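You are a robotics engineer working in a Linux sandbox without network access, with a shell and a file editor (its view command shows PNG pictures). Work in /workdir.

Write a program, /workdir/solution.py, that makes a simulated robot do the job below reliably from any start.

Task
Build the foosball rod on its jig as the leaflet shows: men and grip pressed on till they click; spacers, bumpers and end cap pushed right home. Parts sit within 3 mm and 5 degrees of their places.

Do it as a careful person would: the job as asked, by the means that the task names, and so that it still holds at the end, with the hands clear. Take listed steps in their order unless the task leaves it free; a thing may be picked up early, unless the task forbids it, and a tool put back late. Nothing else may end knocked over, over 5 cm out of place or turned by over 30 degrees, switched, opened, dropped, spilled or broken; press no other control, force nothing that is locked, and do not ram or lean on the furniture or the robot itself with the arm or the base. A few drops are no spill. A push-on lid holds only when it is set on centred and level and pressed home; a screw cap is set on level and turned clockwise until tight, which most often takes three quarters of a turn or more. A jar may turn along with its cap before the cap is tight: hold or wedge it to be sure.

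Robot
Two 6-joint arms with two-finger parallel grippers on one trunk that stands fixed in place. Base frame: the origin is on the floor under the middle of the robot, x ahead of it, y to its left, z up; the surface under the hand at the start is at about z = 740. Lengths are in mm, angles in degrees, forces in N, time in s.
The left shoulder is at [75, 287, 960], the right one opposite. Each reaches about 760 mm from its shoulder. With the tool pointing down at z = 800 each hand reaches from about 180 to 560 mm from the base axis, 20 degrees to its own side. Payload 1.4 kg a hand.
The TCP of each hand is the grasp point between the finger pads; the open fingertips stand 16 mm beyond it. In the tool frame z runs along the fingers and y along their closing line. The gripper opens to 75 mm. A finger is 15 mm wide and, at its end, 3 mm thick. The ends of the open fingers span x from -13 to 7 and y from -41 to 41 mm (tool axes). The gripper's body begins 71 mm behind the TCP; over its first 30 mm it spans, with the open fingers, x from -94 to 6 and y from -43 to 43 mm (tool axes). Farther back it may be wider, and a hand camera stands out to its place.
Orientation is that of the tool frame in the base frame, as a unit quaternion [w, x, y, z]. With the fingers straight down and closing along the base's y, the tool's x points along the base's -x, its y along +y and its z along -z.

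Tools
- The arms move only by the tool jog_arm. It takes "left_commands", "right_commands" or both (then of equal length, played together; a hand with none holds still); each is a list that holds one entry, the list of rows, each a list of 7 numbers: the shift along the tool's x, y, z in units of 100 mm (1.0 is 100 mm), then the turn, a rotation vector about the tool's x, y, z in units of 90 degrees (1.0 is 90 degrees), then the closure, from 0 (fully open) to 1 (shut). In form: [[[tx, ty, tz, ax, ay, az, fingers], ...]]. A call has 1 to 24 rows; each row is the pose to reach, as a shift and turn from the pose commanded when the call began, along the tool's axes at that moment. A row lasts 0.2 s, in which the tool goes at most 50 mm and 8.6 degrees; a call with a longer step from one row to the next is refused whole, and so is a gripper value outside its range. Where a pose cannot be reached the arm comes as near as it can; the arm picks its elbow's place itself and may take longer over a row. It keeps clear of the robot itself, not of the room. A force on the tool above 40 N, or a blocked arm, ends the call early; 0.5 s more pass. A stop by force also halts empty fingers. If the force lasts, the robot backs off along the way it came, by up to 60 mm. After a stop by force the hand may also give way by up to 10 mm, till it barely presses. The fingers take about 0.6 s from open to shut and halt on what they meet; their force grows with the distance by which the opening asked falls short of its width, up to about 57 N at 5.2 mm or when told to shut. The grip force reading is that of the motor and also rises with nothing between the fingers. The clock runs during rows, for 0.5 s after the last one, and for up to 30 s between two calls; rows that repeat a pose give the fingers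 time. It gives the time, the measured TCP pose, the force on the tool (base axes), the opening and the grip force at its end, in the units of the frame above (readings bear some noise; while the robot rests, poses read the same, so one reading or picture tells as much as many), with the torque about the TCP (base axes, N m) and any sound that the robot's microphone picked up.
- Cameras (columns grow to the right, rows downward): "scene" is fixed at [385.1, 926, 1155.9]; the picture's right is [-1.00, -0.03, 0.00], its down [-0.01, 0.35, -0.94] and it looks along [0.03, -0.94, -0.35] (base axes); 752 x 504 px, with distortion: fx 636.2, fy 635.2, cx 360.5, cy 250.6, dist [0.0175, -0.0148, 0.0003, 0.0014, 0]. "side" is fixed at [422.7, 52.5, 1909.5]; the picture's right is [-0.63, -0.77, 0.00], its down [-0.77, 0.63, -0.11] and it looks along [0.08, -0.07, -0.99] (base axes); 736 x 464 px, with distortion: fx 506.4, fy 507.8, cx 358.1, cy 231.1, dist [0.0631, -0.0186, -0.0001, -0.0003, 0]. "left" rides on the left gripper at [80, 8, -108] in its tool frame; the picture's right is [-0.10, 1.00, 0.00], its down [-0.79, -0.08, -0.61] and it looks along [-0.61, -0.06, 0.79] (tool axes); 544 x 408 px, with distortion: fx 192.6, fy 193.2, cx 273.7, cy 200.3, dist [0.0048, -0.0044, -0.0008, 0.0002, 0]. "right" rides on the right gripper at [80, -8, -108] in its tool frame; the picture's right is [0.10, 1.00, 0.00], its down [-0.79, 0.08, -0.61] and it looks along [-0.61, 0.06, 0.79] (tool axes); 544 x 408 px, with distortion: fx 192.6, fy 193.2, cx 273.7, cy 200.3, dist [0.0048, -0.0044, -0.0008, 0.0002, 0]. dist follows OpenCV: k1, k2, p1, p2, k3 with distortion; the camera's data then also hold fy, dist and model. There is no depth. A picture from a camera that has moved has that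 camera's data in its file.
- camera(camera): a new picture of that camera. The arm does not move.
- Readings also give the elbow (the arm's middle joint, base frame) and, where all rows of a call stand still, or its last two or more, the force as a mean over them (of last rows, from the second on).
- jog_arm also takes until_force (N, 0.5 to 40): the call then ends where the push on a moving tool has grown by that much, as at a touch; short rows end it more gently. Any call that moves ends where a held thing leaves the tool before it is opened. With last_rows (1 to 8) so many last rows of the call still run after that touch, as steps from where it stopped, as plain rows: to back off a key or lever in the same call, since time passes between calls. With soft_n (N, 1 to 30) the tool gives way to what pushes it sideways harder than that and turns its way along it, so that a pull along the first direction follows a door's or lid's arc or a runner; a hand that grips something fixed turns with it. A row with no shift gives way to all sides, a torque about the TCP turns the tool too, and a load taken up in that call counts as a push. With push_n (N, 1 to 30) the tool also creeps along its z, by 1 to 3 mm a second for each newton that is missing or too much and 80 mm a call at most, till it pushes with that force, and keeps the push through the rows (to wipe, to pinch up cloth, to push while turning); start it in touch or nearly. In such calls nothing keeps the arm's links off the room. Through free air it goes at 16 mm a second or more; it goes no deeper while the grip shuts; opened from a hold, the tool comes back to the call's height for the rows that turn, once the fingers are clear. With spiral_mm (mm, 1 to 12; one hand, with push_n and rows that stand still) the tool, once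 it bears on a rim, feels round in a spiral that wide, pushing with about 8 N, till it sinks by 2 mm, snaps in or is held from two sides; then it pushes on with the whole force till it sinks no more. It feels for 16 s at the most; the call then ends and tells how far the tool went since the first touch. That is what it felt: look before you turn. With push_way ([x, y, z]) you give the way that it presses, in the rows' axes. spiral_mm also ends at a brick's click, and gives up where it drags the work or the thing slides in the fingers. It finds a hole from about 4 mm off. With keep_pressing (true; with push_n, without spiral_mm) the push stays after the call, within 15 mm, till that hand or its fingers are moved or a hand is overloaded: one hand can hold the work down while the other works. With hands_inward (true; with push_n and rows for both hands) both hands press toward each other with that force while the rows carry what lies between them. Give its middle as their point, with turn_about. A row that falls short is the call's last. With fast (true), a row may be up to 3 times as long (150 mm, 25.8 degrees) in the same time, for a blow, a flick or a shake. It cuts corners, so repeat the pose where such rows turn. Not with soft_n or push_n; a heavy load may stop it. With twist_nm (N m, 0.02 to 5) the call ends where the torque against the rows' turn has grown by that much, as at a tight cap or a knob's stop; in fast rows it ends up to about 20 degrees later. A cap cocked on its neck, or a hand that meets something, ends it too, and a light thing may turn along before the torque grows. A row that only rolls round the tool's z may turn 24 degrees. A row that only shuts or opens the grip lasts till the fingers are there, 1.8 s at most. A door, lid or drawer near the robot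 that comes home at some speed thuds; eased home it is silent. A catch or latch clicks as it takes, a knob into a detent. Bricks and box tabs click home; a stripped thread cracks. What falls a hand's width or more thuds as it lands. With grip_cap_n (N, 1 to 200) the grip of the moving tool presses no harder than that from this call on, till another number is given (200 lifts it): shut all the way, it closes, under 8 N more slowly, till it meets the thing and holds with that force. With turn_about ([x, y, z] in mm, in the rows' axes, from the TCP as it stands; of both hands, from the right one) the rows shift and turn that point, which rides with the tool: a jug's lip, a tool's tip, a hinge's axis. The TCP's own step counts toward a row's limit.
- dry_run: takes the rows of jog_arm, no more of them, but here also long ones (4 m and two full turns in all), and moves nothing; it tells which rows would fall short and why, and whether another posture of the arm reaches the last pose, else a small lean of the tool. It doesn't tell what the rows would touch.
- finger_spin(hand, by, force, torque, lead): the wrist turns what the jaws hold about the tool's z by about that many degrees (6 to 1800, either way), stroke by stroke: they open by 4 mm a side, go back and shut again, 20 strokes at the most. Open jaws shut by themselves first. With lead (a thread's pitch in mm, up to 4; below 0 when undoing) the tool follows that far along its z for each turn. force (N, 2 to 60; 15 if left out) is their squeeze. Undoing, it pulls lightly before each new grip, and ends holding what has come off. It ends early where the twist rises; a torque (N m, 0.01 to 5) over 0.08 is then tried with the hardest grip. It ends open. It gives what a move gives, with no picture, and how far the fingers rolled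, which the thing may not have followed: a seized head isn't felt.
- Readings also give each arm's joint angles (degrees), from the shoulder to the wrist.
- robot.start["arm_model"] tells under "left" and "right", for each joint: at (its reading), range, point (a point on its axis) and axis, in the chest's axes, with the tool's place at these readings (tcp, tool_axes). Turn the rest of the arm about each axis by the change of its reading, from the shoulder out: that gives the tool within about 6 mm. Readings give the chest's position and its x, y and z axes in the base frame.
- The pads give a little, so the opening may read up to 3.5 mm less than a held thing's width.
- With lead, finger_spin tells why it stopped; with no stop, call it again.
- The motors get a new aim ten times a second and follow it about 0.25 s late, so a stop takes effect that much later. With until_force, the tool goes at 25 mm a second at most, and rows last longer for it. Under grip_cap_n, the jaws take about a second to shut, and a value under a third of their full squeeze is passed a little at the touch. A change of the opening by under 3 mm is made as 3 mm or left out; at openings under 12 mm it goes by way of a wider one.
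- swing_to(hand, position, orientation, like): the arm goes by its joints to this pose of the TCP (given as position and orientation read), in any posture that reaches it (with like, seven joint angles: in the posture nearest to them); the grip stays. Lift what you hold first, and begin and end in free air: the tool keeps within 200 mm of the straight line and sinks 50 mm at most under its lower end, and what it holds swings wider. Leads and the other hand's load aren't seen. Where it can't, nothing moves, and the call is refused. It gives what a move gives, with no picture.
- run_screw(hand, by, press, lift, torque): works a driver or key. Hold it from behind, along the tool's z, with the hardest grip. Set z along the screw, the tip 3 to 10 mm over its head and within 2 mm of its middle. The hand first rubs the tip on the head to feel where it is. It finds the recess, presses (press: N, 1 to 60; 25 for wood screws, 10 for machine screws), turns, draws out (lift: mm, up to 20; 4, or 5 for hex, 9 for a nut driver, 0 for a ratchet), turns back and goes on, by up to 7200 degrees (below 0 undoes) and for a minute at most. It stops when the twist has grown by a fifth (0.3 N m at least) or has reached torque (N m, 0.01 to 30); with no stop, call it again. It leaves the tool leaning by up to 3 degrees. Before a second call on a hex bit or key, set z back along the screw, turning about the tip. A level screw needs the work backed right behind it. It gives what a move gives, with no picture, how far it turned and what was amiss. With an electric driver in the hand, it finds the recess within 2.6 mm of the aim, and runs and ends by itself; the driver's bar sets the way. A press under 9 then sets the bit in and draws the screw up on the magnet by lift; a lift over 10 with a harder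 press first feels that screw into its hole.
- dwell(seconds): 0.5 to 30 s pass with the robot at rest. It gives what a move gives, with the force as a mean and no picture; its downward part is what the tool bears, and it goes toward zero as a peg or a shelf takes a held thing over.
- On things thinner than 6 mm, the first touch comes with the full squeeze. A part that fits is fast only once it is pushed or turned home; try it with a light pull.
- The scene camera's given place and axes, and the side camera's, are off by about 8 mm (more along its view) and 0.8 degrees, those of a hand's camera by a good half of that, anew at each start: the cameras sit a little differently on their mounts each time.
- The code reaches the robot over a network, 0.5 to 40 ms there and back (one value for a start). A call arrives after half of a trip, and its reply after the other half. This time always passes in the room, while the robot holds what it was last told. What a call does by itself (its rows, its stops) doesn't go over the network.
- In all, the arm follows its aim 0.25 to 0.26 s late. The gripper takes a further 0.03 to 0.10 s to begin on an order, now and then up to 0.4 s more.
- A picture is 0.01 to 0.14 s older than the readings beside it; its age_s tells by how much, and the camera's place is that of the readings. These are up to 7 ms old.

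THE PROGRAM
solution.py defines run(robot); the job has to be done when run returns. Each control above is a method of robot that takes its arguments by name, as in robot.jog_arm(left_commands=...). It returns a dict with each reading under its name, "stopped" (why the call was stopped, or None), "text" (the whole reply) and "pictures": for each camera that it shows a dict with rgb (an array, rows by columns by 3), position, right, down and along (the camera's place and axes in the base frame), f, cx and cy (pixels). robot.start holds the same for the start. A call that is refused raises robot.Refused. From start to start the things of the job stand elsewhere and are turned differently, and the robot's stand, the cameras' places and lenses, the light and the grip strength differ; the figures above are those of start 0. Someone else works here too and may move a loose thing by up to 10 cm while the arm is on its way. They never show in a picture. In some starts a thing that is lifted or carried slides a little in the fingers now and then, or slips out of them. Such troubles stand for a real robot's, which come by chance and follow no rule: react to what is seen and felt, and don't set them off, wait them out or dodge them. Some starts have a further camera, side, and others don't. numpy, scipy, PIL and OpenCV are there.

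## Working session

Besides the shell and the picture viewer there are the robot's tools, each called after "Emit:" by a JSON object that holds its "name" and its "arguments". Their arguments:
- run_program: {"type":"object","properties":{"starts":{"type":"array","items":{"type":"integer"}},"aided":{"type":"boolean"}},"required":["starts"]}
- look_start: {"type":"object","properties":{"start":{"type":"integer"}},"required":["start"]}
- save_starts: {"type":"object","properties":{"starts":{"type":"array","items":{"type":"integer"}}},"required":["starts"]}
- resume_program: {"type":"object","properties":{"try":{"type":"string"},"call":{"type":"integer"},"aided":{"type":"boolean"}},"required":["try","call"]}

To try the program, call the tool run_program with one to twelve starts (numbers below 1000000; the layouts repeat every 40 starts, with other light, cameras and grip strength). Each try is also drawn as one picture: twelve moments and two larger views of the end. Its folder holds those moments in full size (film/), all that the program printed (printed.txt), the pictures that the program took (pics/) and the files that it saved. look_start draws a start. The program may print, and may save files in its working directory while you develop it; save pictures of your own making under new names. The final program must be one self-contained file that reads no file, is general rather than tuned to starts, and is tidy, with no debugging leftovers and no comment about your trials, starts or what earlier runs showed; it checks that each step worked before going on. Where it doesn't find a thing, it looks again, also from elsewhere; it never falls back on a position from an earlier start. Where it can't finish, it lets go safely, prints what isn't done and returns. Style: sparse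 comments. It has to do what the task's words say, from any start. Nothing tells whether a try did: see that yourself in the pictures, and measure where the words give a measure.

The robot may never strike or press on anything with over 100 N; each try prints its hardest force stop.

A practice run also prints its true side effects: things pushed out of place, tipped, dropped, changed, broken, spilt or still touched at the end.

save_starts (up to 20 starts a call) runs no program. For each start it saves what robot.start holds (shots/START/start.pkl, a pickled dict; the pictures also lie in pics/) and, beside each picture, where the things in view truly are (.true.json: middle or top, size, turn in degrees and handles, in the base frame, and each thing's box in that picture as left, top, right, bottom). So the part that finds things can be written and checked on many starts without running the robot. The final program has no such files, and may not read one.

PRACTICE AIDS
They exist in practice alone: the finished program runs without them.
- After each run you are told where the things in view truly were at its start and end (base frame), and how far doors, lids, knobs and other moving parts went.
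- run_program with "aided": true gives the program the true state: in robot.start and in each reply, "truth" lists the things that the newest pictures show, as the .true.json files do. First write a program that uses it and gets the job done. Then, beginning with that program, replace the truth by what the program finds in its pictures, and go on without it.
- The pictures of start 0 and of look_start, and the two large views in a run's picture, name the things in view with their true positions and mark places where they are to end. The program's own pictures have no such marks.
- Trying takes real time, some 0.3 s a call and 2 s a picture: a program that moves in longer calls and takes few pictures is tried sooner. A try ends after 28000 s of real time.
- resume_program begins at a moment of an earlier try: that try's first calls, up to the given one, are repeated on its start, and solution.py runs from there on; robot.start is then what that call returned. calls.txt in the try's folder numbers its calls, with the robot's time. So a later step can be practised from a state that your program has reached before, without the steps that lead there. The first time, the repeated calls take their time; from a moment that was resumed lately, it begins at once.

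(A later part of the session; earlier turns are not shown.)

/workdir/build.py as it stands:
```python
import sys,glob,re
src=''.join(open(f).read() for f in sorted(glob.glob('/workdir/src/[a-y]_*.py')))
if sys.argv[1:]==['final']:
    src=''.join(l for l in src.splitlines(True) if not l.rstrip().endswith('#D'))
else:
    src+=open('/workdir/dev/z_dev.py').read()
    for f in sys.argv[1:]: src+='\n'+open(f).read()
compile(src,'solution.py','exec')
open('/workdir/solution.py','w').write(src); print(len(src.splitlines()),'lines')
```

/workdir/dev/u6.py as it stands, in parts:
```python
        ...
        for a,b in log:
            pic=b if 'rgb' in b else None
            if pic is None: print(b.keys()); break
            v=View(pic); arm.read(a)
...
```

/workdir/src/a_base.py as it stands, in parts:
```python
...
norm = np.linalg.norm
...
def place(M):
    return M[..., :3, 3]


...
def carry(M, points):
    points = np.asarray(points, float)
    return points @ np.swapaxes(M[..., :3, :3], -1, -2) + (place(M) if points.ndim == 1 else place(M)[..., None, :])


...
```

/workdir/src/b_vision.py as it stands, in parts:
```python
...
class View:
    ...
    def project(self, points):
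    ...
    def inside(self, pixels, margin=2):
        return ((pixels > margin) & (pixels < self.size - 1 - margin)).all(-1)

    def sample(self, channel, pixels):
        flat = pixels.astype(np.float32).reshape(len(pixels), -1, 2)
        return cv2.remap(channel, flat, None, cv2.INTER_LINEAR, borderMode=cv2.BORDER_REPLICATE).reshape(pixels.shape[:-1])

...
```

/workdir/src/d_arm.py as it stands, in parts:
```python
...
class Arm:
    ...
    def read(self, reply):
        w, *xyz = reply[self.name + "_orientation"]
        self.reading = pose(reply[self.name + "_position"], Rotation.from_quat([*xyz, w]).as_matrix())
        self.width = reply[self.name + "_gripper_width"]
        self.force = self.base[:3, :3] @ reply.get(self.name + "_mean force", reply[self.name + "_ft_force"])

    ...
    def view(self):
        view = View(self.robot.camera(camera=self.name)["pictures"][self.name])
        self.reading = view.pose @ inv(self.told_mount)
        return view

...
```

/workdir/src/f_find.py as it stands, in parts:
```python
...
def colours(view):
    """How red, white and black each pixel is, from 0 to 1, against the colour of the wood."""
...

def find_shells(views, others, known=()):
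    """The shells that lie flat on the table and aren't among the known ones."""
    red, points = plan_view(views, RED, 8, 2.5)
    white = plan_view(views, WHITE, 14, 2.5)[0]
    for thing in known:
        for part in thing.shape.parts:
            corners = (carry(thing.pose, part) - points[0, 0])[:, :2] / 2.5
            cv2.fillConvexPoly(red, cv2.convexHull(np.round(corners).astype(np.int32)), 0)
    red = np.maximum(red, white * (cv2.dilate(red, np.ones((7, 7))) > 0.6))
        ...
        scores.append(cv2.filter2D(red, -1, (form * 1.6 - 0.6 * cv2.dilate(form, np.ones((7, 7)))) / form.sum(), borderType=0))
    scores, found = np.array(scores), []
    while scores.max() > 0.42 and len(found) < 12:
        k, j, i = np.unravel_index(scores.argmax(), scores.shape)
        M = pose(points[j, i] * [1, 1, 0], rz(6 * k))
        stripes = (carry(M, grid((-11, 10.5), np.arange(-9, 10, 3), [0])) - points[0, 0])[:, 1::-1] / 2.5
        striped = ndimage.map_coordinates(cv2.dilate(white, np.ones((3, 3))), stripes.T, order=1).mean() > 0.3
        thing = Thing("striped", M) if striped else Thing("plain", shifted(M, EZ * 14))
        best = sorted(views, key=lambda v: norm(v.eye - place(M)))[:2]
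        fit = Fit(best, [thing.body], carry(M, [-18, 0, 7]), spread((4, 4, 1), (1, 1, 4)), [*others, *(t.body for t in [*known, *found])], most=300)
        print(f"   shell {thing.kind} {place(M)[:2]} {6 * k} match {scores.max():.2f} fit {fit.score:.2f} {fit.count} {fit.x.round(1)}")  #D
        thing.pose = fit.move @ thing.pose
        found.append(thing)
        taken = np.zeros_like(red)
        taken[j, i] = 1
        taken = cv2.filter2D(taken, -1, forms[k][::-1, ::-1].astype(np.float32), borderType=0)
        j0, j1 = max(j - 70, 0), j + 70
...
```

```bash
cd /workdir/dev && sed -i "s/pic=b if 'rgb' in b else None/pic=b['pictures'].get(arm.name)/; s/if pic is None: print(b.keys()); break/if pic is None: continue/" u6.py && python3 u6.py
```

```text
left 7 [-4.89 -0.92 -1.07 -0.12  0.24  0.32]
  0.60 900 0.2s [ 6.85 12.87  8.54  0.48 -0.73 -2.12] [-171.  404.  218.]
  0.58 900 0.1s [-0.28 -0.69 -0.05 -0.03 -0.07 -0.17] [-228.  385.  178.]
  0.56 900 0.1s [ 1.11  2.48  0.32 -0.18  0.07  0.2 ] [-184.  311.  178.]
  0.62 900 0.1s [-0.14  0.04  1.19 -0.13  0.04 -0.05] [-69. 334. 170.]
  0.49 432 0.1s [ 2.   -3.92  0.05 -0.25 -0.19 -0.27] [-14. 451. 147.]
  0.63 900 0.1s [ 2.35  5.49  0.74 -0.11 -0.12  0.58] [-63. 235. 177.]
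  0.59 900 0.1s [-0.32 -4.55  1.74 -0.42 -0.02 -0.14] [-219.  186.  155.]
right 19 [ 5.39 -1.68 -6.28 -0.88 -0.11 -0.14]
  0.00 0 0.0s [0. 0. 0. 0. 0. 0.] [  63. -142.   98.]
  0.00 0 0.0s [0. 0. 0. 0. 0. 0.] [  62. -135.   98.]
  0.54 203 0.1s [-1.91  1.62 11.96 -2.02 -4.34 -0.15] [ 39. -30.  75.]
  0.00 0 0.0s [0. 0. 0. 0. 0. 0.] [ 67. -32. 120.]
  0.00 0 0.0s [0. 0. 0. 0. 0. 0.] [  96. -148.  136.]
  0.00 0 0.0s [0. 0. 0. 0. 0. 0.] [ 53.  45. 102.]
  0.40 339 0.1s [-2.09 -2.24  0.44 -0.64 -0.93  0.44] [26. 56. 78.]
  0.33 900 0.1s [-16.76   8.58   3.79   3.63  -0.54  -2.35] [ -23. -236.  198.]
  0.20 900 0.1s [ 4.21 -2.51 -0.01 -0.4  -0.7  -0.15] [ -35. -236.  201.]
  0.18 900 0.1s [ 4.89 -2.35  1.97 -0.18 -0.22 -0.17] [ -43. -167.  184.]
  0.32 900 0.1s [ 4.19  3.98 -3.02  0.2  -0.58 -0.11] [ -26. -170.  157.]
  0.55 900 0.1s [ 4.74  3.36  4.2  -0.69  5.17 -0.38] [ -20. -321.  192.]
  0.30 900 0.1s [ 2.34  5.92  3.6   1.43  1.3  -0.94] [ -12. -166.  203.]
  0.28 531 0.1s [ 7.66  2.19 -3.98  1.16 -0.05 -0.46] [ -20. -436.  131.]
  0.35 900 0.1s [ 1.59  2.82 -6.79  0.61  0.14  0.27] [-166. -401.  231.]
  0.33 900 0.1s [ 1.95  0.24 -4.4  -0.02 -0.08 -0.05] [-226. -363.  194.]
  0.39 900 0.1s [ 1.62  1.11  0.76 -0.95  0.88  0.11] [-223. -123.  186.]
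  0.41 900 0.1s [-1.3  -1.75  3.38  0.13  0.15  0.12] [-224.   49.  192.]
  0.49 900 0.1s [ 3.67 -2.22 -1.05 -0.81  0.5   0.34] [-176.  -30.  185.]
   shell plain [ 17.5 332.5] 12 match 0.87 fit 0.67 515 [-0.9  0.2 -0.1 -0.2 -0.4  0.6]
   shell plain [-130.  110.] 354 match 0.77 fit 0.56 238 [-1.6 -0.6  2.2  0.5  1.3  2.7]
   shell striped [-187.5 -105. ] 174 match 0.73 fit 0.61 256 [-0.3 -1.1  6.4  0.6  2.9  2.3]
   shell plain [-145.  195.] 12 match 0.71 fit 0.00 0 [0. 0. 0. 0. 0. 0.]
   shell plain [-52.5 497.5] 132 match 0.69 fit 0.71 250 [-0.5 -0.7 -0.7  0.3  0.1  2.4]
   shell plain [-150.   45.] 18 match 0.66 fit 0.31 594 [-4.1 -2.5  4.6  0.4 -2.8 -1.5]
   shell striped [-207.5 -185. ] 192 match 0.62 fit 0.58 243 [ 0.4  1.   6.3 -0.8  0.9 -2. ]
   shell plain [-195.  -262.5] 90 match 0.61 fit 0.29 536 [-0.3 -0.3  1.4 -0.5  0.6 -0.2]
   shell striped [-157.5  -45. ] 6 match 0.59 fit 0.39 464 [ 1.6  1.5  4.5  0.6  1.4 -0.6]
   shell striped [ -20. -410.] 90 match 0.49 fit 0.60 124 [ 8.7 -4.4  2.1 -0.6  1.5  4.4]
3.553170919418335
plain plain [-0.9  0.1] -0.4
plain plain [0.8 2.2] -1.3
striped strip [-1.5  1. ] -0.6
plain plain [0.6 6.3] -3.0
plain plain [-0.   0.5] -0.6
plain plain [-2.4 -1.1] 1.5
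striped strip [-0.8 -1.4] 1.0
plain strip [5.8 5.5] 0.8
striped strip [0.3 3.7] -1.6
striped strip [1.5 6.7] 1.4
left 27 [-2.03 -1.71  1.49 -0.24 -0.17  0.24]
  0.53 900 0.2s [ 13.89  -8.16 -11.4   -0.58   0.34  -2.48] [-172.  418.  227.]
  0.53 900 0.1s [-0.1   0.2   0.09  0.07 -0.06 -0.  ] [-171.  418.  228.]
  0.53 900 0.1s [-0.03  0.04  0.11 -0.04 -0.02  0.  ] [-172.  418.  226.]
  0.54 900 0.1s [-0.08  0.07 -0.09  0.    0.02 -0.01] [-172.  418.  227.]
  0.53 900 0.1s [-0.08  0.   -0.04  0.05 -0.02 -0.01] [-171.  418.  228.]
  0.52 900 0.1s [ 0.18  0.18  0.16 -0.03  0.01  0.1 ] [-172.  418.  226.]
  0.53 900 0.1s [ 3.66 -1.58 -1.1   0.29 -0.11 -0.36] [-223.  391.  196.]
  0.51 900 0.1s [-1.5   1.16 -0.32  0.08  0.11  0.13] [-242.  389.  189.]
  0.50 718 0.1s [ 0.22  0.24 -0.66 -0.12  0.07  0.17] [-168.  311.  184.]
  0.46 681 0.1s [ 1.38 -2.64 -0.4   0.04 -0.19 -0.01] [-170.  469.  186.]
  0.52 900 0.1s [ 0.92 -1.22 -0.46  0.02 -0.04 -0.03] [-229.  239.  200.]
  0.46 900 0.1s [-1.42 -0.6  -1.38 -0.14  0.3   0.06] [-236.  399.  134.]
  0.55 900 0.1s [ 1.29  0.46  1.3  -0.29 -0.28  0.18] [-91. 239. 172.]
  0.49 900 0.1s [-0.26 -1.26 -0.67 -0.09  0.09 -0.1 ] [-122.  242.  110.]
  0.51 459 0.1s [ 0.08 -1.64 -1.51 -0.06 -0.22 -0.12] [ 22. 254. 156.]
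  0.58 870 0.1s [-0.22  0.82  0.1  -0.32  0.04  0.06] [ 18. 378. 151.]
  0.54 900 0.1s [0.87 1.13 0.48 0.05 0.13 0.19] [  2. 162. 186.]
  0.57 900 0.1s [ 0.47 -1.03  0.93 -0.24 -0.17 -0.08] [ -9. 319. 185.]
  0.48 900 0.1s [ 0.44  0.36  0.28  0.07 -0.01  0.02] [-112.  121.  130.]
  0.46 900 0.2s [ 0.86  1.54 -0.02 -0.02  0.16  0.3 ] [-125.    0.  101.]
  0.48 900 0.1s [ 0.72  0.52  0.43 -0.   -0.06  0.1 ] [-102.    0.  152.]
  0.55 900 0.1s [ 0.07 -0.56  0.16 -0.2  -0.   -0.04] [-214.  161.  153.]
  0.56 900 0.1s [ 0.33  0.47  0.13 -0.02  0.01  0.05] [-149.   82.  152.]
  0.57 900 0.1s [-0.34 -1.13 -0.13 -0.17 -0.02 -0.16] [-149.  241.  159.]
  0.50 900 0.1s [-0.49 -0.98 -0.1   0.03 -0.09 -0.12] [-251.   83.  111.]
  0.55 900 0.1s [ 0.08 -0.04  0.02 -0.   -0.17  0.06] [-174.   60.  226.]
  0.50 900 0.1s [ 0.63  0.86  0.34 -0.05 -0.07  0.21] [-247.  -38.  127.]
right 26 [ 1.   -2.69  3.9  -0.55  0.15 -0.54]
  0.41 900 0.2s [16.63 -7.91 -8.71 -1.57  3.3   4.88] [-179. -428.  218.]
  0.42 900 0.1s [ 0.06 -0.    0.14 -0.    0.04 -0.03] [-179. -428.  217.]
  0.41 900 0.1s [-0.35  0.12  0.17  0.    0.07  0.05] [-177. -428.  218.]
  0.42 900 0.1s [ 0.18 -0.21  0.    0.03  0.04 -0.05] [-178. -428.  217.]
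  0.41 900 0.1s [ 0.1  -0.03 -0.06  0.02  0.05 -0.02] [-178. -428.  217.]
  0.40 900 0.1s [-0.12 -0.08  0.09 -0.    0.01 -0.  ] [-178. -428.  217.]
  0.40 900 0.2s [ 5.38  1.64 -4.43  0.17 -0.26  0.65] [-229. -399.  188.]
  0.43 900 0.2s [-0.88  0.09 -0.58  0.3   0.06  0.06] [-250. -396.  182.]
  0.41 900 0.3s [ 0.75  0.04 -0.81  0.01  0.61  0.27] [-174. -317.  186.]
  0.35 834 0.2s [ 0.    1.98 -1.54  0.85 -0.31 -0.06] [-172. -476.  184.]
  0.49 900 0.2s [ 1.92  0.65  2.5   0.05 -0.54  0.12] [-235. -243.  199.]
  0.41 900 0.1s [-3.23  1.95 -1.94  0.56  0.76 -0.14] [-241. -408.  130.]
  0.52 900 0.1s [ 5.19 -1.34 -0.84  0.11 -0.09  0.03] [ -97. -246.  168.]
  0.45 900 0.1s [-1.21  1.21  0.05  0.04  0.17  0.1 ] [-123. -247.  109.]
  0.50 473 0.1s [-0.65  1.3  -3.46  0.08 -0.25  0.08] [  13. -260.  163.]
  0.55 875 0.1s [-0.44 -0.84  0.31 -0.01 -0.02 -0.28] [  19. -386.  154.]
  0.53 900 0.1s [ 3.19 -0.7  -0.48 -0.08 -0.38 -0.  ] [  -4. -166.  190.]
  0.56 900 0.1s [ 2.98  2.37  0.25  0.14 -0.25  0.11] [ -14. -328.  179.]
  0.53 900 0.1s [ 1.2   0.32  0.37  0.   -0.06  0.07] [-120. -126.  124.]
  0.51 900 0.1s [ 0.72 -0.45  0.24 -0.13  0.06 -0.18] [-131.   -4.   98.]
  0.53 900 0.1s [-0.29  1.46  0.36  0.22 -0.06  0.21] [-220. -167.  151.]
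  0.58 900 0.1s [ 0.15 -0.72  0.5  -0.07 -0.18  0.11] [-154.  -85.  158.]
  0.58 900 0.1s [ 0.07  1.96  0.29 -0.03 -0.01  0.27] [-154. -247.  149.]
  0.49 900 0.1s [-0.71  0.77  0.8  -0.09 -0.09  0.03] [-258.  -87.  107.]
  0.56 900 0.1s [ 2.38  0.84  0.1   0.1  -0.11 -0.01] [-183.  -65.  221.]
  0.53 900 0.1s [ 0.47 -0.93  0.01 -0.02 -0.14 -0.07] [-257.   35.  123.]
   shell plain [-200.   517.5] 252 match 0.89 fit 0.67 226 [-1.6 -2.7 -0.3  0.1  0.3 -0.4]
   shell plain [-130.    42.5] 354 match 0.87 fit 0.66 538 [-2.3  0.5 -0.6  0.4 -0.5 -1.6]
   shell plain [-135.  100.] 0 match 0.86 fit 0.64 270 [ 0.7  0.   0.6  0.  -0.1 -0.2]
   shell plain [-142.5  260. ] 342 match 0.85 fit 0.00 0 [0. 0. 0. 0. 0. 0.]
   shell plain [-137.5  152.5] 354 match 0.83 fit 0.00 0 [0. 0. 0. 0. 0. 0.]
   shell striped [-137.5  -15. ] 6 match 0.81 fit 0.71 520 [ 1.2  0.4  0.3 -0.7  0.4 -1.7]
   shell striped [-147.5  -75. ] 0 match 0.76 fit 0.69 199 [-0.4  0.3  0.7 -0.6 -0.1 -0.1]
   shell striped [-180. -285.] 186 match 0.75 fit 0.67 418 [-0.3  0.4  0.2  0.5 -0.1  0.4]
   shell striped [-180. -195.] 174 match 0.73 fit 0.64 219 [-0.9  2.3  0.  -0.1 -0.3 -2.4]
   shell striped [  -7.5 -385. ] 132 match 0.71 fit 0.67 223 [ 5.6 -1.  -0.2 -0.6 -0.8  0.9]
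3.599370241165161
plain plain [-0.   0.8] 0.6
plain plain [-0.  -0.2] -0.6
plain plain [-0.1  0. ] -0.2
plain plain [-0.4 -0.5] -1.0
plain plain [-0.2  0.4] -2.0
striped strip [-0.   0.4] 0.3
striped strip [-0.7  0.3] -0.1
striped strip [ 0.4 -0.7] 0.4
striped strip [-0.2 -0.5] -0.4
striped strip [ 0.1 -0.3] -0.1
```

View /workdir/v/a.png

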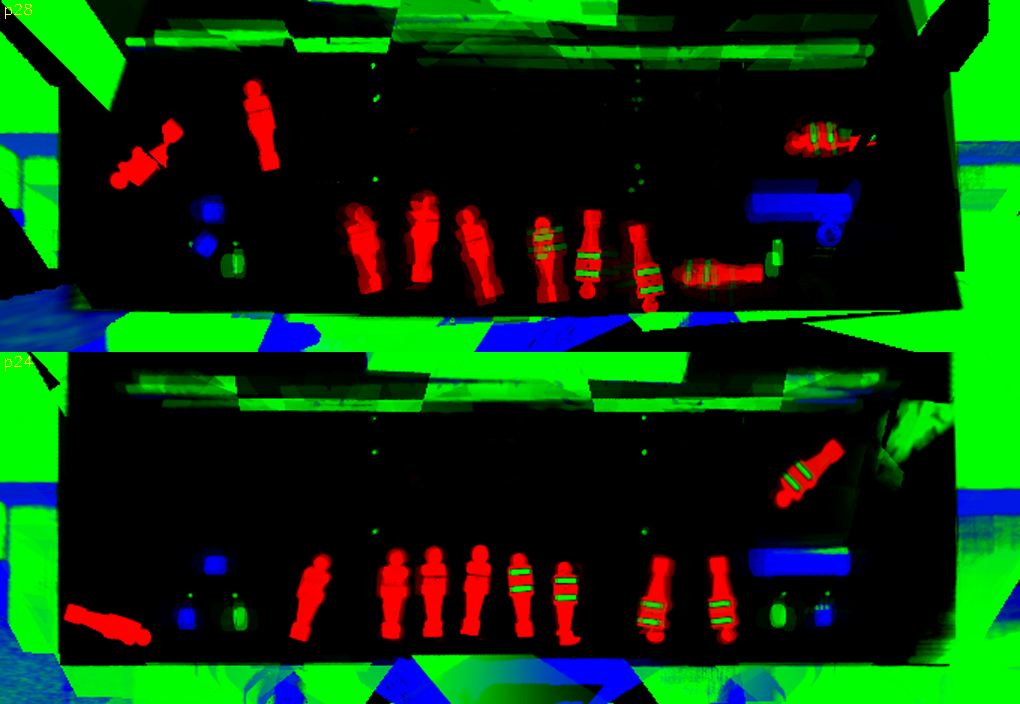

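```bash
cd /workdir/src && python3 - <<'EOF'
s=open('f_find.py').read()
s=s.replace('''def find_shells(views''','''def best_views(views, points, count=2):
    """The views that show most of the points, and largest."""
    def worth(view):
        colours(view)
        uv = view.project(points)
        return (view.inside(uv) * view.sample(view.free, uv)).mean() ** 2 / norm(view.eye - points.mean(0))
    return sorted(views, key=worth, reverse=True)[:count]


def find_shells(views''')
s=s.replace("best = sorted(views, key=lambda v: norm(v.eye - place(M)))[:2]","best = best_views(views, carry(M, thing.shape.hull))")
open('f_find.py','w').write(s)
EOF
cd /workdir && python3 build.py
```

```text
1186 lines
```

Emit:
{"name": "run_program", "arguments": {"starts": [24,13]}}

```text
start 24: the program ran to its end; ended at 163 s after 138 calls; force stops 0; side effects: none; picture: runs/008_start24/film.png
truly, at the start (base frame, mm): plain man shell middle [349.0, 551.0, 747.0], turned 161.0 degrees; plain man shell middle [386.0, 286.0, 747.0], turned -107.0 degrees; plain man shell middle [390.0, 174.0, 747.0], turned -94.0 degrees; plain man shell middle [393.0, 120.0, 747.0], turned -90.0 degrees; plain man shell middle [395.0, 65.0, 747.0], turned -97.0 degrees; spare foosball rod middle [629.0, 20.0, 770.0], turned 0.0 degrees; spacer ring middle [360.0, 385.0, 769.0], turned 180.0 degrees; rod bumper middle [360.0, 448.0, 769.0], turned 142.0 degrees; rod end cap middle [424.0, 415.0, 768.0], turned 90.0 degrees; spacer ring middle [360.0, -345.0, 769.0], turned 0.0 degrees; rod bumper middle [360.0, -400.0, 769.0], turned 24.0 degrees; striped man shell middle [391.0, 3.0, 747.0], turned -86.0 degrees; striped man shell middle [380.0, -55.0,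 747.0], turned -90.0 degrees; striped man shell middle [382.0, -174.0, 747.0], turned 82.0 degrees; striped man shell middle [382.0, -262.0, 747.0], turned 96.0 degrees; striped man shell middle [555.0, -379.0, 747.0], turned 43.0 degrees
truly, at the end (base frame, mm): plain man shell middle [376.0, 94.0, 747.0], turned -50.0 degrees; plain man shell middle [527.0, 140.0, 781.0], turned -90.0 degrees; plain man shell middle [527.0, 260.0, 781.0], turned -90.0 degrees; plain man shell middle [527.0, 20.0, 781.0], turned -90.0 degrees; plain man shell middle [527.0, -220.0, 781.0], turned -90.0 degrees; spare foosball rod middle [629.0, 20.0, 770.0], turned 0.0 degrees; spacer ring middle [444.0, 240.0, 753.0], turned -30.0 degrees; rod bumper middle [398.0, 406.0, 758.0], turned 178.0 degrees; rod end cap middle [448.0, 360.0, 752.0], turned -136.0 degrees; spacer ring middle [360.0, -345.0, 769.0], turned 0.0 degrees; rod bumper middle [360.0, -400.0, 769.0], turned 24.0 degrees; striped man shell middle [391.0, 3.0, 747.0], turned -86.0 degrees; striped man shell middle [380.0, -55.0, 747.0], turned -90.0 degrees; striped man shell middle [382.0, -174.0, 747.0], turned 82.0 degrees; striped man shell middle [382.0, -262.0, 747.0], turned 96.0 degrees; striped man shell middle [555.0, -379.0, 747.0], turned 43.0 degrees
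44 900 [-0.6 -1.   0.3 -0.  -0.  -0.1] sd [0.29 0.32 0.24]
    travel [ 1.3  1.2  3.  -0.1  0.1  0.1]
    [pic 113]    in hand 0.62 230 [-0.  -0.1  0.1 -0.1  0.3  0.2]
    look left 0.45 900 [ 0.1 -0.5  0.7 -0.1  0.1 -0. ] sd [0.09 0.13 0.12]
    settle 4 [[-1.1, -0.8, -0.1, 0.0, 0.1, -0.2]]
    [pic 119]    in hand 0.64 229 [ 0.   0.  -0.   0.  -0.4 -0.1]
    look left 0.49 900 [ 0.8  1.2  0.6 -0.1  0.   0.2] sd [0.07 0.12 0.1 ]
    over [-0.5 -0.5 -0.4 -0.1 -0.4 -0. ]
    down [-0.8 -1.5  0.5  0.2 -0.1 -0.1] [0.1 0.6 2.6]
    [pic 121]    in hand 0.64 229 [-0.2  0.   0.1 -0.1  0.4  0. ]
    look left 0.49 900 [-0.8 -0.5 -1.3  0.1  0.  -0.1] sd [0.07 0.11 0.1 ]
    seen [ 0.2 -0.8  1.8  0.   0.3  0. ]
    [pic 125]    look left 0.48 900 [ 0.1 -0.6  0.9 -0.  -0.  -0.1] sd [0.13 0.16 0.14]
    refind 0.61 234 [-0.2  0.4 -1.7 -0.2 -0.6  0. ]
    left at [-0.  -0.5  0.  -0.2 -0.2  0. ]
== checkpoint 125 t=141.2 cpu=17
plain at [-201.  515.] -109 left grasp 25 -> None
    travel [-0.4 -0.1  0.6  0.4 -0.   0.1]
    [pic 127]    look left 0.42 427 [-1.3  0.1 -0.9  0.2  0.2 -0. ] sd [0.23 0.45 0.81]
    refind 0.70 169 [-0.4 -0.5  0.9  0.4 -0.1 -0.2]
    [pic 129]    look left 0.42 348 [-0.3  1.2 -1.1 -0.3 -0.2  0.1] sd [0.22 0.19 0.6 ]
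    refind 0.64 217 [-0.6  0.2  0.7  0.2 -0.1  0. ]
    settle 2 [[-0.4, 0.0, 0.8, -0.1, -0.3, 0.1]]
    settle 1 [[0.1, -0.6, -0.1, 0.0, 0.1, -0.2]]
    gripped 29.3 49.9 [ 0.1  0.9  0.1  0.2 -0.1  0.2]
    [pic 136]    in hand 0.64 213 [-0.6  0.2  1.2 -0.8  2.2 -0.5]
    look left 0.43 372 [ 0.8 -0.7 -0.1  0.  -0.  -0. ] sd [0.22 0.21 0.56]
    stage at [-150.   80.   14.] 45.00000000000001 0.8614154559918572
  STOP stopped in row 18 (left hand): the held thing left the tool; the commanded pose is now the measured one
Traceback (most recent call last):
  File "solution.py", line 1183, in run
    (globals().get('experiment') or _run)(REC)
    ~~~~~~~~~~~~~~~~~~~~~~~~~~~~~~~~~~~~~^^^^^
  File "solution.py", line 1139, in run
    job.fit_shells("plain")
    ~~~~~~~~~~~~~~^^^^^^^^^
  File "solution.py", line 1107, in fit_shells
    self.put_down(arm, spots[cost.argmin()])
    ~~~~~~~~~~~~~^^^^^^^^^^^^^^^^^^^^^^^^^^^
  File "solution.py", line 1047, in put_down
    self.travel(arm, shifted(spot @ inv(arm.in_hand), EZ * 20))
    ~~~~~~~~~~~^^^^^^^^^^^^^^^^^^^^^^^^^^^^^^^^^^^^^^^^^^^^^^^^
  File "solution.py", line 1009, in travel
    raise Trouble("stopped on the way")
<run_path>.Trouble: stopped on the way

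== end 138 t=163.4 cpu=17

start 13: the program ran to its end; ended at 155 s after 122 calls; force stops 0; side effects: none; picture: runs/008_start13/film.png
truly, at the start (base frame, mm): plain man shell middle [479.0, 457.0, 747.0], turned -47.0 degrees; plain man shell middle [430.0, 178.0, 747.0], turned 110.0 degrees; plain man shell middle [362.0, 386.0, 747.0], turned -176.0 degrees; plain man shell middle [443.0, 70.0, 747.0], turned -90.0 degrees; plain man shell middle [443.0, 5.0, 747.0], turned -90.0 degrees; spare foosball rod middle [679.0, -30.0, 770.0], turned 0.0 degrees; spacer ring middle [410.0, 335.0, 769.0], turned 180.0 degrees; rod bumper middle [410.0, 390.0, 769.0], turned -28.0 degrees; rod end cap middle [474.0, 365.0, 768.0], turned 90.0 degrees; spacer ring middle [410.0, -395.0, 769.0], turned 0.0 degrees; rod bumper middle [410.0, -450.0, 769.0], turned 24.0 degrees; striped man shell middle [443.0, -65.0, 747.0], turned -90.0 degrees; striped man shell middle [443.0, -130.0, 747.0], turned -90.0 degrees; striped man shell middle [443.0, -195.0, 747.0], turned -90.0 degrees; striped man shell middle [440.0, -256.0, 747.0], turned 108.0 degrees; striped man shell middle [602.0, -377.0, 747.0], turned -142.0 degrees
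truly, at the end (base frame, mm): plain man shell middle [577.0, 209.0, 781.0], turned -90.0 degrees; plain man shell middle [577.0, -31.0, 781.0], turned -90.0 degrees; plain man shell middle [362.0, 386.0, 747.0], turned -176.0 degrees; plain man shell middle [577.0, -151.0, 781.0], turned -90.0 degrees; plain man shell middle [577.0, -271.0, 781.0], turned -90.0 degrees; spare foosball rod middle [679.0, -30.0, 770.0], turned 0.0 degrees; spacer ring middle [410.0, 335.0, 769.0], turned 180.0 degrees; rod bumper middle [410.0, 390.0, 769.0], turned -28.0 degrees; rod end cap middle [474.0, 365.0, 768.0], turned 90.0 degrees; spacer ring middle [410.0, -395.0, 769.0], turned 0.0 degrees; rod bumper middle [410.0, -450.0, 769.0], turned 24.0 degrees; striped man shell middle [443.0, -65.0, 747.0], turned -90.0 degrees; striped man shell middle [443.0, -130.0, 747.0], turned -90.0 degrees; striped man shell middle [443.0, -195.0, 747.0], turned -90.0 degrees; striped man shell middle [440.0, -256.0, 747.0], turned 108.0 degrees; striped man shell middle [602.0, -377.0, 747.0], turned -142.0 degrees
in hand 0.77 236 [-0.1 -0.   0.1 -0.1  0.1  0. ]
    look left 0.68 744 [ 1.7 -0.3  1.  -0.1  0.  -0. ] sd [0.07 0.19 0.33]
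    [pic 100]    look left 0.66 757 [1.1 1.7 0.  0.  0.  0.2] sd [0.11 0.2  0.34]
    refind 0.75 172 [ 1.2  2.1  0.6 -0.2  0.6  0.1]
== checkpoint 100 t=126.5 cpu=14
plain at [-148.   82.] 45 right grasp 6 -> 2
    travel [ 2.7 -0.7  4.6  0.3  0.2 -0.3]
    [pic 104]    look right 0.61 900 [-1.4  1.  -0.7  0.4  0.4  0.1] sd [0.38 0.25 0.35]
    refind 0.67 260 [-0.2 -1.4  0.3  0.   0.2  0.2]
    [pic 106]    look right 0.60 900 [ 1.3 -1.3 -0.4  0.1 -0.1 -0.1] sd [0.35 0.18 0.22]
    refind 0.71 235 [ 0.7  0.9 -0.1  0.4 -0.1 -0.1]
    settle 2 [[-1.3, -0.6, -0.1, -0.3, 0.1, 0.0]]
    settle 0 [[0.6, -0.6, -0.0, -0.1, -0.2, -0.2]]
    gripped 28.9 57.1 [-0.1  0.9  0.9  0.   0.1  0. ]
    [pic 112]    in hand 0.71 205 [-0.2  0.8 -0.3  0.6  0.3 -0.6]
    look right 0.57 900 [ 0.4  0.1  0.8  0.  -0.   0. ] sd [0.32 0.17 0.21]
    travel [1.5 1.3 3.2 0.  0.5 0.1]
    [pic 114]    in hand 0.70 215 [-1.1  0.1  1.4  0.3 -0.9  0.1]
    look right 0.50 900 [ 0.6 -0.8  0.3 -0.1 -0.  -0.2] sd [0.09 0.1  0.09]
    settle 0 [[-0.3, -0.1, -1.3, -0.4, 0.6, -0.0]]
    [pic 116]    in hand 0.74 215 [-0.1 -0.   0.3  0.2  0.   0. ]
    look right 0.51 900 [ 0.2 -0.3  0.3 -0.  -0.1 -0.1] sd [0.07 0.1  0.09]
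    over [ 0.4 -0.2  2.1  0.2 -0.4 -0.1]
    down [-0.3  1.2 -2.   0.1 -0.4 -0. ] [1.3 0.8 2. ]
    [pic 118]    in hand 0.73 214 [-0.  -0.1  0.   0.2 -0.   0. ]
    look right 0.51 900 [-1.2  1.7 -0.8 -0.  -0.   0.1] sd [0.07 0.1  0.08]
    seen [ 1.  -0.8 -0.1 -0.  -0.5 -0.4]
    [pic 122]    look right 0.52 900 [-0.1  0.8  0.8 -0.   0.   0.1] sd [0.12 0.13 0.11]
    refind 0.69 249 [-1.   0.  -0.1 -0.   0.3  0.3]
    left at [ 0.  -0.9 -0.1 -0.  -0.1 -0.1]
== checkpoint 122 t=155.3 cpu=17
Traceback (most recent call last):
  File "solution.py", line 1183, in run
    (globals().get('experiment') or _run)(REC)
    ~~~~~~~~~~~~~~~~~~~~~~~~~~~~~~~~~~~~~^^^^^
  File "solution.py", line 1139, in run
    job.fit_shells("plain")
    ~~~~~~~~~~~~~~^^^^^^^^^
  File "solution.py", line 1100, in fit_shells
    thing, arm, k, j = self.next_shell(kind, free)
                       ~~~~~~~~~~~~~~~^^^^^^^^^^^^
  File "solution.py", line 1079, in next_shell
    rows, columns = linear_sum_assignment(np.minimum(table, 4))
                    ~~~~~~~~~~~~~~~~~~~~~^^^^^^^^^^^^^^^^^^^^^^
ValueError: expected a matrix (2-D array), got a 1 array

== end 122 t=155.3 cpu=17
```

```bash
cd /workdir; head -75 runs/008_start13/printed.txt; grep -h "over\|seen\|left at\|down" runs/008_*/printed.txt | head -70
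```

```text
jig [589. -25. 759.]
    travel [-0.6  0.   0.3 -0.2  0.2 -0. ]
    [pic 3]    travel [ 0.7  0.4  3.2  0.3 -0.1  0.3]
    [pic 5]    travel [-0.8 -0.8  1.8  0.4 -0.   0.1]
    [pic 7]mount [ 1.1 -1.5 -4.5 -0.3 -0.1 -0.3]
    survey left 0.58 900 [  7.3   2.6 -23.5  -1.5   3.6  -1.2]
    survey left 0.63 900 [-1.6 -1.2 -3.3  0.2  0.4 -0.1]
    survey left 0.62 900 [ 0.   0.2  0.1  0.2 -0.1 -0. ]
    survey left 0.58 900 [ 0.3  0.3  0.3 -0.   0.  -0. ]
    travel [ 1.4 -2.3  0.7 -0.1 -0.1  0.4]
    [pic 9]    travel [-0.9 -1.1 -3.3 -0.3  0.3 -0.3]
    [pic 11]    travel [-1.4 -0.5 -0.1 -0.3 -0.1  0.1]
    [pic 13]mount [-0.9 -0.1 -2.4 -0.7 -0.4  0.1]
    survey right 0.59 900 [  5.3   1.5 -15.1   1.7  -0.5  -1.4]
    survey right 0.57 900 [ 0.1 -3.6  1.8 -0.1 -0.4 -0. ]
    survey right 0.55 900 [-0.9  1.6  1.6  0.1 -0.2  0.1]
    survey right 0.59 900 [ 0.   0.5  0.  -0.   0.  -0. ]
   shell plain [-102.5  500. ] 42 match 0.91 fit 0.62 334 [-0.9 -0.9 -0.1  0.7 -0.2  0.9]
   shell plain [-182.5  202.5] 198 match 0.82 fit 0.74 451 [ 0.1  0.3  0.3 -0.7 -0.2  1.5]
   shell plain [-132.5   35. ] 0 match 0.81 fit 0.69 430 [-1.5 -0.1 -0.6  0.5  0.2  0. ]
   shell plain [-132.5  100. ] 0 match 0.78 fit 0.71 384 [-2.   0.5  0.8 -1.   0.4 -0.1]
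   shell striped [-137.5 -165. ] 0 match 0.75 fit 0.70 461 [ 3.1  0.3  1.  -0.1  0.2 -0.2]
   shell striped [-172.5 -230. ] 198 match 0.72 fit 0.71 434 [ 0.4 -0.4  0.4 -0.2 -0.3  0.4]
   shell striped [-135. -100.] 0 match 0.70 fit 0.71 449 [ 0.5 -0.4  1.2  0.1  0.2 -0.3]
   shell striped [-137.5  -35. ] 0 match 0.63 fit 0.71 463 [ 3.4 -0.2  0.4 -1.   0.5 -0.2]
   shell striped [  12.5 -360. ] 306 match 0.58 fit 0.63 293 [ 4.7 -1.6  0.2 -0.1 -0.3  1.5]
== checkpoint 13 t=22.5 cpu=7
plain at [-134.   35.] 0 right grasp 4 -> 0
    travel [ 0.6 -0.9  2.5  0.3  0.3  0. ]
    [pic 15]    look right 0.64 900 [3.5 0.3 0.1 0.  0.  0. ] sd [0.28 0.41 0.31]
    refind 0.74 243 [ 0.7  0.1 -0.4 -0.7 -0.8 -0.4]
    [pic 17]    look right 0.62 900 [ 1.5 -1.7 -0.   0.   0.1 -0.2] sd [0.23 0.33 0.22]
    refind 0.75 247 [ 0.9  0.1 -0.  -0.1 -0.7  0. ]
    settle 2 [[0.0, -0.6, 1.0, 0.1, 0.3, -0.1]]
    settle 0 [[-0.9, -0.1, -0.4, 0.0, 0.4, -0.1]]
    gripped 29.2 57.2 [ 1.3 -0.7 -0.3 -0.1 -0.3  0. ]
    [pic 23]    in hand 0.75 242 [ 0.7 -0.7  0.7  0.7  0.2  0.7]
    look right 0.62 900 [0.  0.3 0.6 0.  0.  0.1] sd [0.21 0.31 0.2 ]
    travel [ 1.5  0.4  3.  -0.  -0.1 -0.4]
    [pic 25]    in hand 0.73 244 [-0.  -0.   0.1  0.1 -0.1  0. ]
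    look right 0.51 900 [ 0.3 -0.6 -0.5 -0.1  0.1  0.1] sd [0.14 0.12 0.19]
    settle 3 [[0.3, -0.1, 0.3, 0.2, -0.1, -0.1]]
    [pic 30]    in hand 0.71 244 [ 0.1  0.  -0.3  0.1  0.1 -0.1]
    look right 0.52 900 [-0.  -0.1  0.  -0.  -0.   0. ] sd [0.1  0.11 0.16]
    over [-0.5 -0.1  0.4 -0.2  0.2  0.1]
    down [ 1.  -0.8 -1.6  0.1 -0.2  0.1] [ 1.1 -0.8  3.7]
    [pic 32]    in hand 0.70 243 [ 0.1 -0.  -0.1 -0.   0.2  0. ]
    look right 0.51 900 [-0.1 -1.  -0.3 -0.   0.  -0.1] sd [0.09 0.09 0.15]
    seen [ 1.1 -0.3 -0.3  0.1 -0.1  0.1]
    [pic 36]    look right 0.54 900 [ 0.4  0.1  0.4 -0.   0.  -0. ] sd [0.19 0.16 0.22]
    refind 0.72 261 [-1.4 -0.3  0.4 -0.3  0.1 -0.3]
    left at [-0.3 -0.5  0.1 -0.2  0.1 -0.2]
== checkpoint 36 t=50.2 cpu=9
plain at [-104.  499.] 43 left grasp 4 -> 4
    travel [ 0.5 -0.8  2.3  0.1 -0.3 -0.5]
    [pic 38]    look left 0.44 499 [2.  3.4 0.5 0.6 0.3 0.3] sd [0.23 0.24 0.41]
    refind 0.69 220 [-0.2 -0.9 -0.3 -1.2  0.6 -0.1]
    [pic 40]    look left 0.39 458 [ 2.   1.1 -1.2 -0.2 -0.3 -0.2] sd [0.22 0.12 0.31]
    refind 0.63 245 [-0.9 -0.2  1.   0.3 -0.2  0. ]
    settle 2 [[-1.6, -0.1, -0.2, 0.0, 0.1, 0.3]]
    settle 1 [[-0.9, -0.8, -0.4, 0.1, 0.2, -0.1]]
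    gripped 29.1 57.2 [ 0.9  1.2  0.8 -0.2 -0.3  0. ]
    [pic 47]    in hand 0.67 238 [-1.1  0.1  0.2 -0.2 -0.7  0. ]
    look left 0.41 472 [ 0.7 -0.6 -0.6 -0.1 -0.1 -0.1] sd [0.22 0.12 0.3 ]
    travel [0.2 0.1 2.7 0.1 0.1 0.2]
    [pic 49]    in hand 0.66 242 [-0.5 -0.3  0.8  0.4 -0.5  0.1]
    look left 0.57 900 [ 1.3  0.4  1.1 -0.1  0.1 -0. ] sd [0.13 0.12 0.18]
    settle 0 [[-0.3, -0.0, -1.8, 0.0, 0.0, -0.1]]
    [pic 51]    in hand 0.67 241 [ 0.3  0.4 -0.3 -0.3  0.3 -0.2]
    look left 0.54 900 [-0.  -0.1 -0.1 -0.   0.  -0. ] sd [0.1  0.11 0.16]
    over [0.1 0.3 1.8 0.1 0.2 0.3]
    down [-0.2  0.9  0.1  0.1  0.2  0.2] [1.6 0.6 1.8]
    [pic 53]    in hand 0.65 241 [ 0.1 -0.1 -0.1  0.1  0.1  0. ]
    look left 0.56 900 [-0.2  0.7  0.  -0.   0.1  0. ] sd [0.09 0.1  0.14]
    seen [-0.  -0.1  0.1 -0.1  0.3  0.1]
    over [-0.5 -0.1  0.4 -0.2  0.2  0.1]
    down [ 1.  -0.8 -1.6  0.1 -0.2  0.1] [ 1.1 -0.8  3.7]
    seen [ 1.1 -0.3 -0.3  0.1 -0.1  0.1]
    left at [-0.3 -0.5  0.1 -0.2  0.1 -0.2]
    over [0.1 0.3 1.8 0.1 0.2 0.3]
    down [-0.2  0.9  0.1  0.1  0.2  0.2] [1.6 0.6 1.8]
    seen [-0.  -0.1  0.1 -0.1  0.3  0.1]
    left at [-0.4 -0.3 -0.  -0.3 -0.5 -0.1]
    over [-0.5  0.4 -1.1 -0.3  0.4 -0.2]
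    down [ 0.9  0.7 -1.6  0.1 -0.5  0.2] [0.6 0.8 3.8]
    seen [ 1.2 -0.1 -0.4  0.1 -0.6  0.1]
    left at [-0.2 -0.6  0.1 -0.   0.1  0.3]
    over [ 0.4 -0.2  2.1  0.2 -0.4 -0.1]
    down [-0.3  1.2 -2.   0.1 -0.4 -0. ] [1.3 0.8 2. ]
    seen [ 1.  -0.8 -0.1 -0.  -0.5 -0.4]
    left at [ 0.  -0.9 -0.1 -0.  -0.1 -0.1]
    over [-0.   0.3 -1.5 -0.4  0.3  0.1]
    down [-0.5 -1.  -0.4 -0.2 -0.  -0.1] [-0.9  0.2  4.1]
    seen [-0.4  0.5 -0.1 -0.4 -0.1  0.1]
    left at [-0.1  0.3 -0.2 -0.8 -0.1  0.1]
    over [-0.6 -1.2 -0.8  0.3 -0.1 -0.1]
    over [ 2.4  0.6  1.9 -0.1 -0.3 -0.1]
    over [-0.2 -1.4  0.2  0.2  0.3 -0.2]
    down [-0.5 -0.1 -0.9  0.2  0.1  0. ] [-0.5  0.3  2.1]
    seen [ 0.  -0.5 -0.5 -0.2 -0.2  0. ]
    left at [ 0.2 -0.5 -0.4 -0.4 -0.5  0.1]
    over [-0.4  1.  -1.2 -0.1  0.1 -0.1]
    over [ 0.9 -0.9  0.9 -0.1 -0.1  0.2]
    over [ 0.6 -0.4  1.1 -0.1  0.1  0. ]
    down [-0.2  0.2 -0.9 -0.1  0.   0.2] [-0.9 -0.   1.5]
    seen [ 0.4 -0.4 -0.2 -0.   0.3  0.2]
    left at [-0.1 -0.5  0.1  0.2  0.   0.2]
    over [-0.5 -0.5 -0.4 -0.1 -0.4 -0. ]
    down [-0.8 -1.5  0.5  0.2 -0.1 -0.1] [0.1 0.6 2.6]
    seen [ 0.2 -0.8  1.8  0.   0.3  0. ]
    left at [-0.  -0.5  0.  -0.2 -0.2  0. ]
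    self.put_down(arm, spots[cost.argmin()])
  File "solution.py", line 1047, in put_down
```

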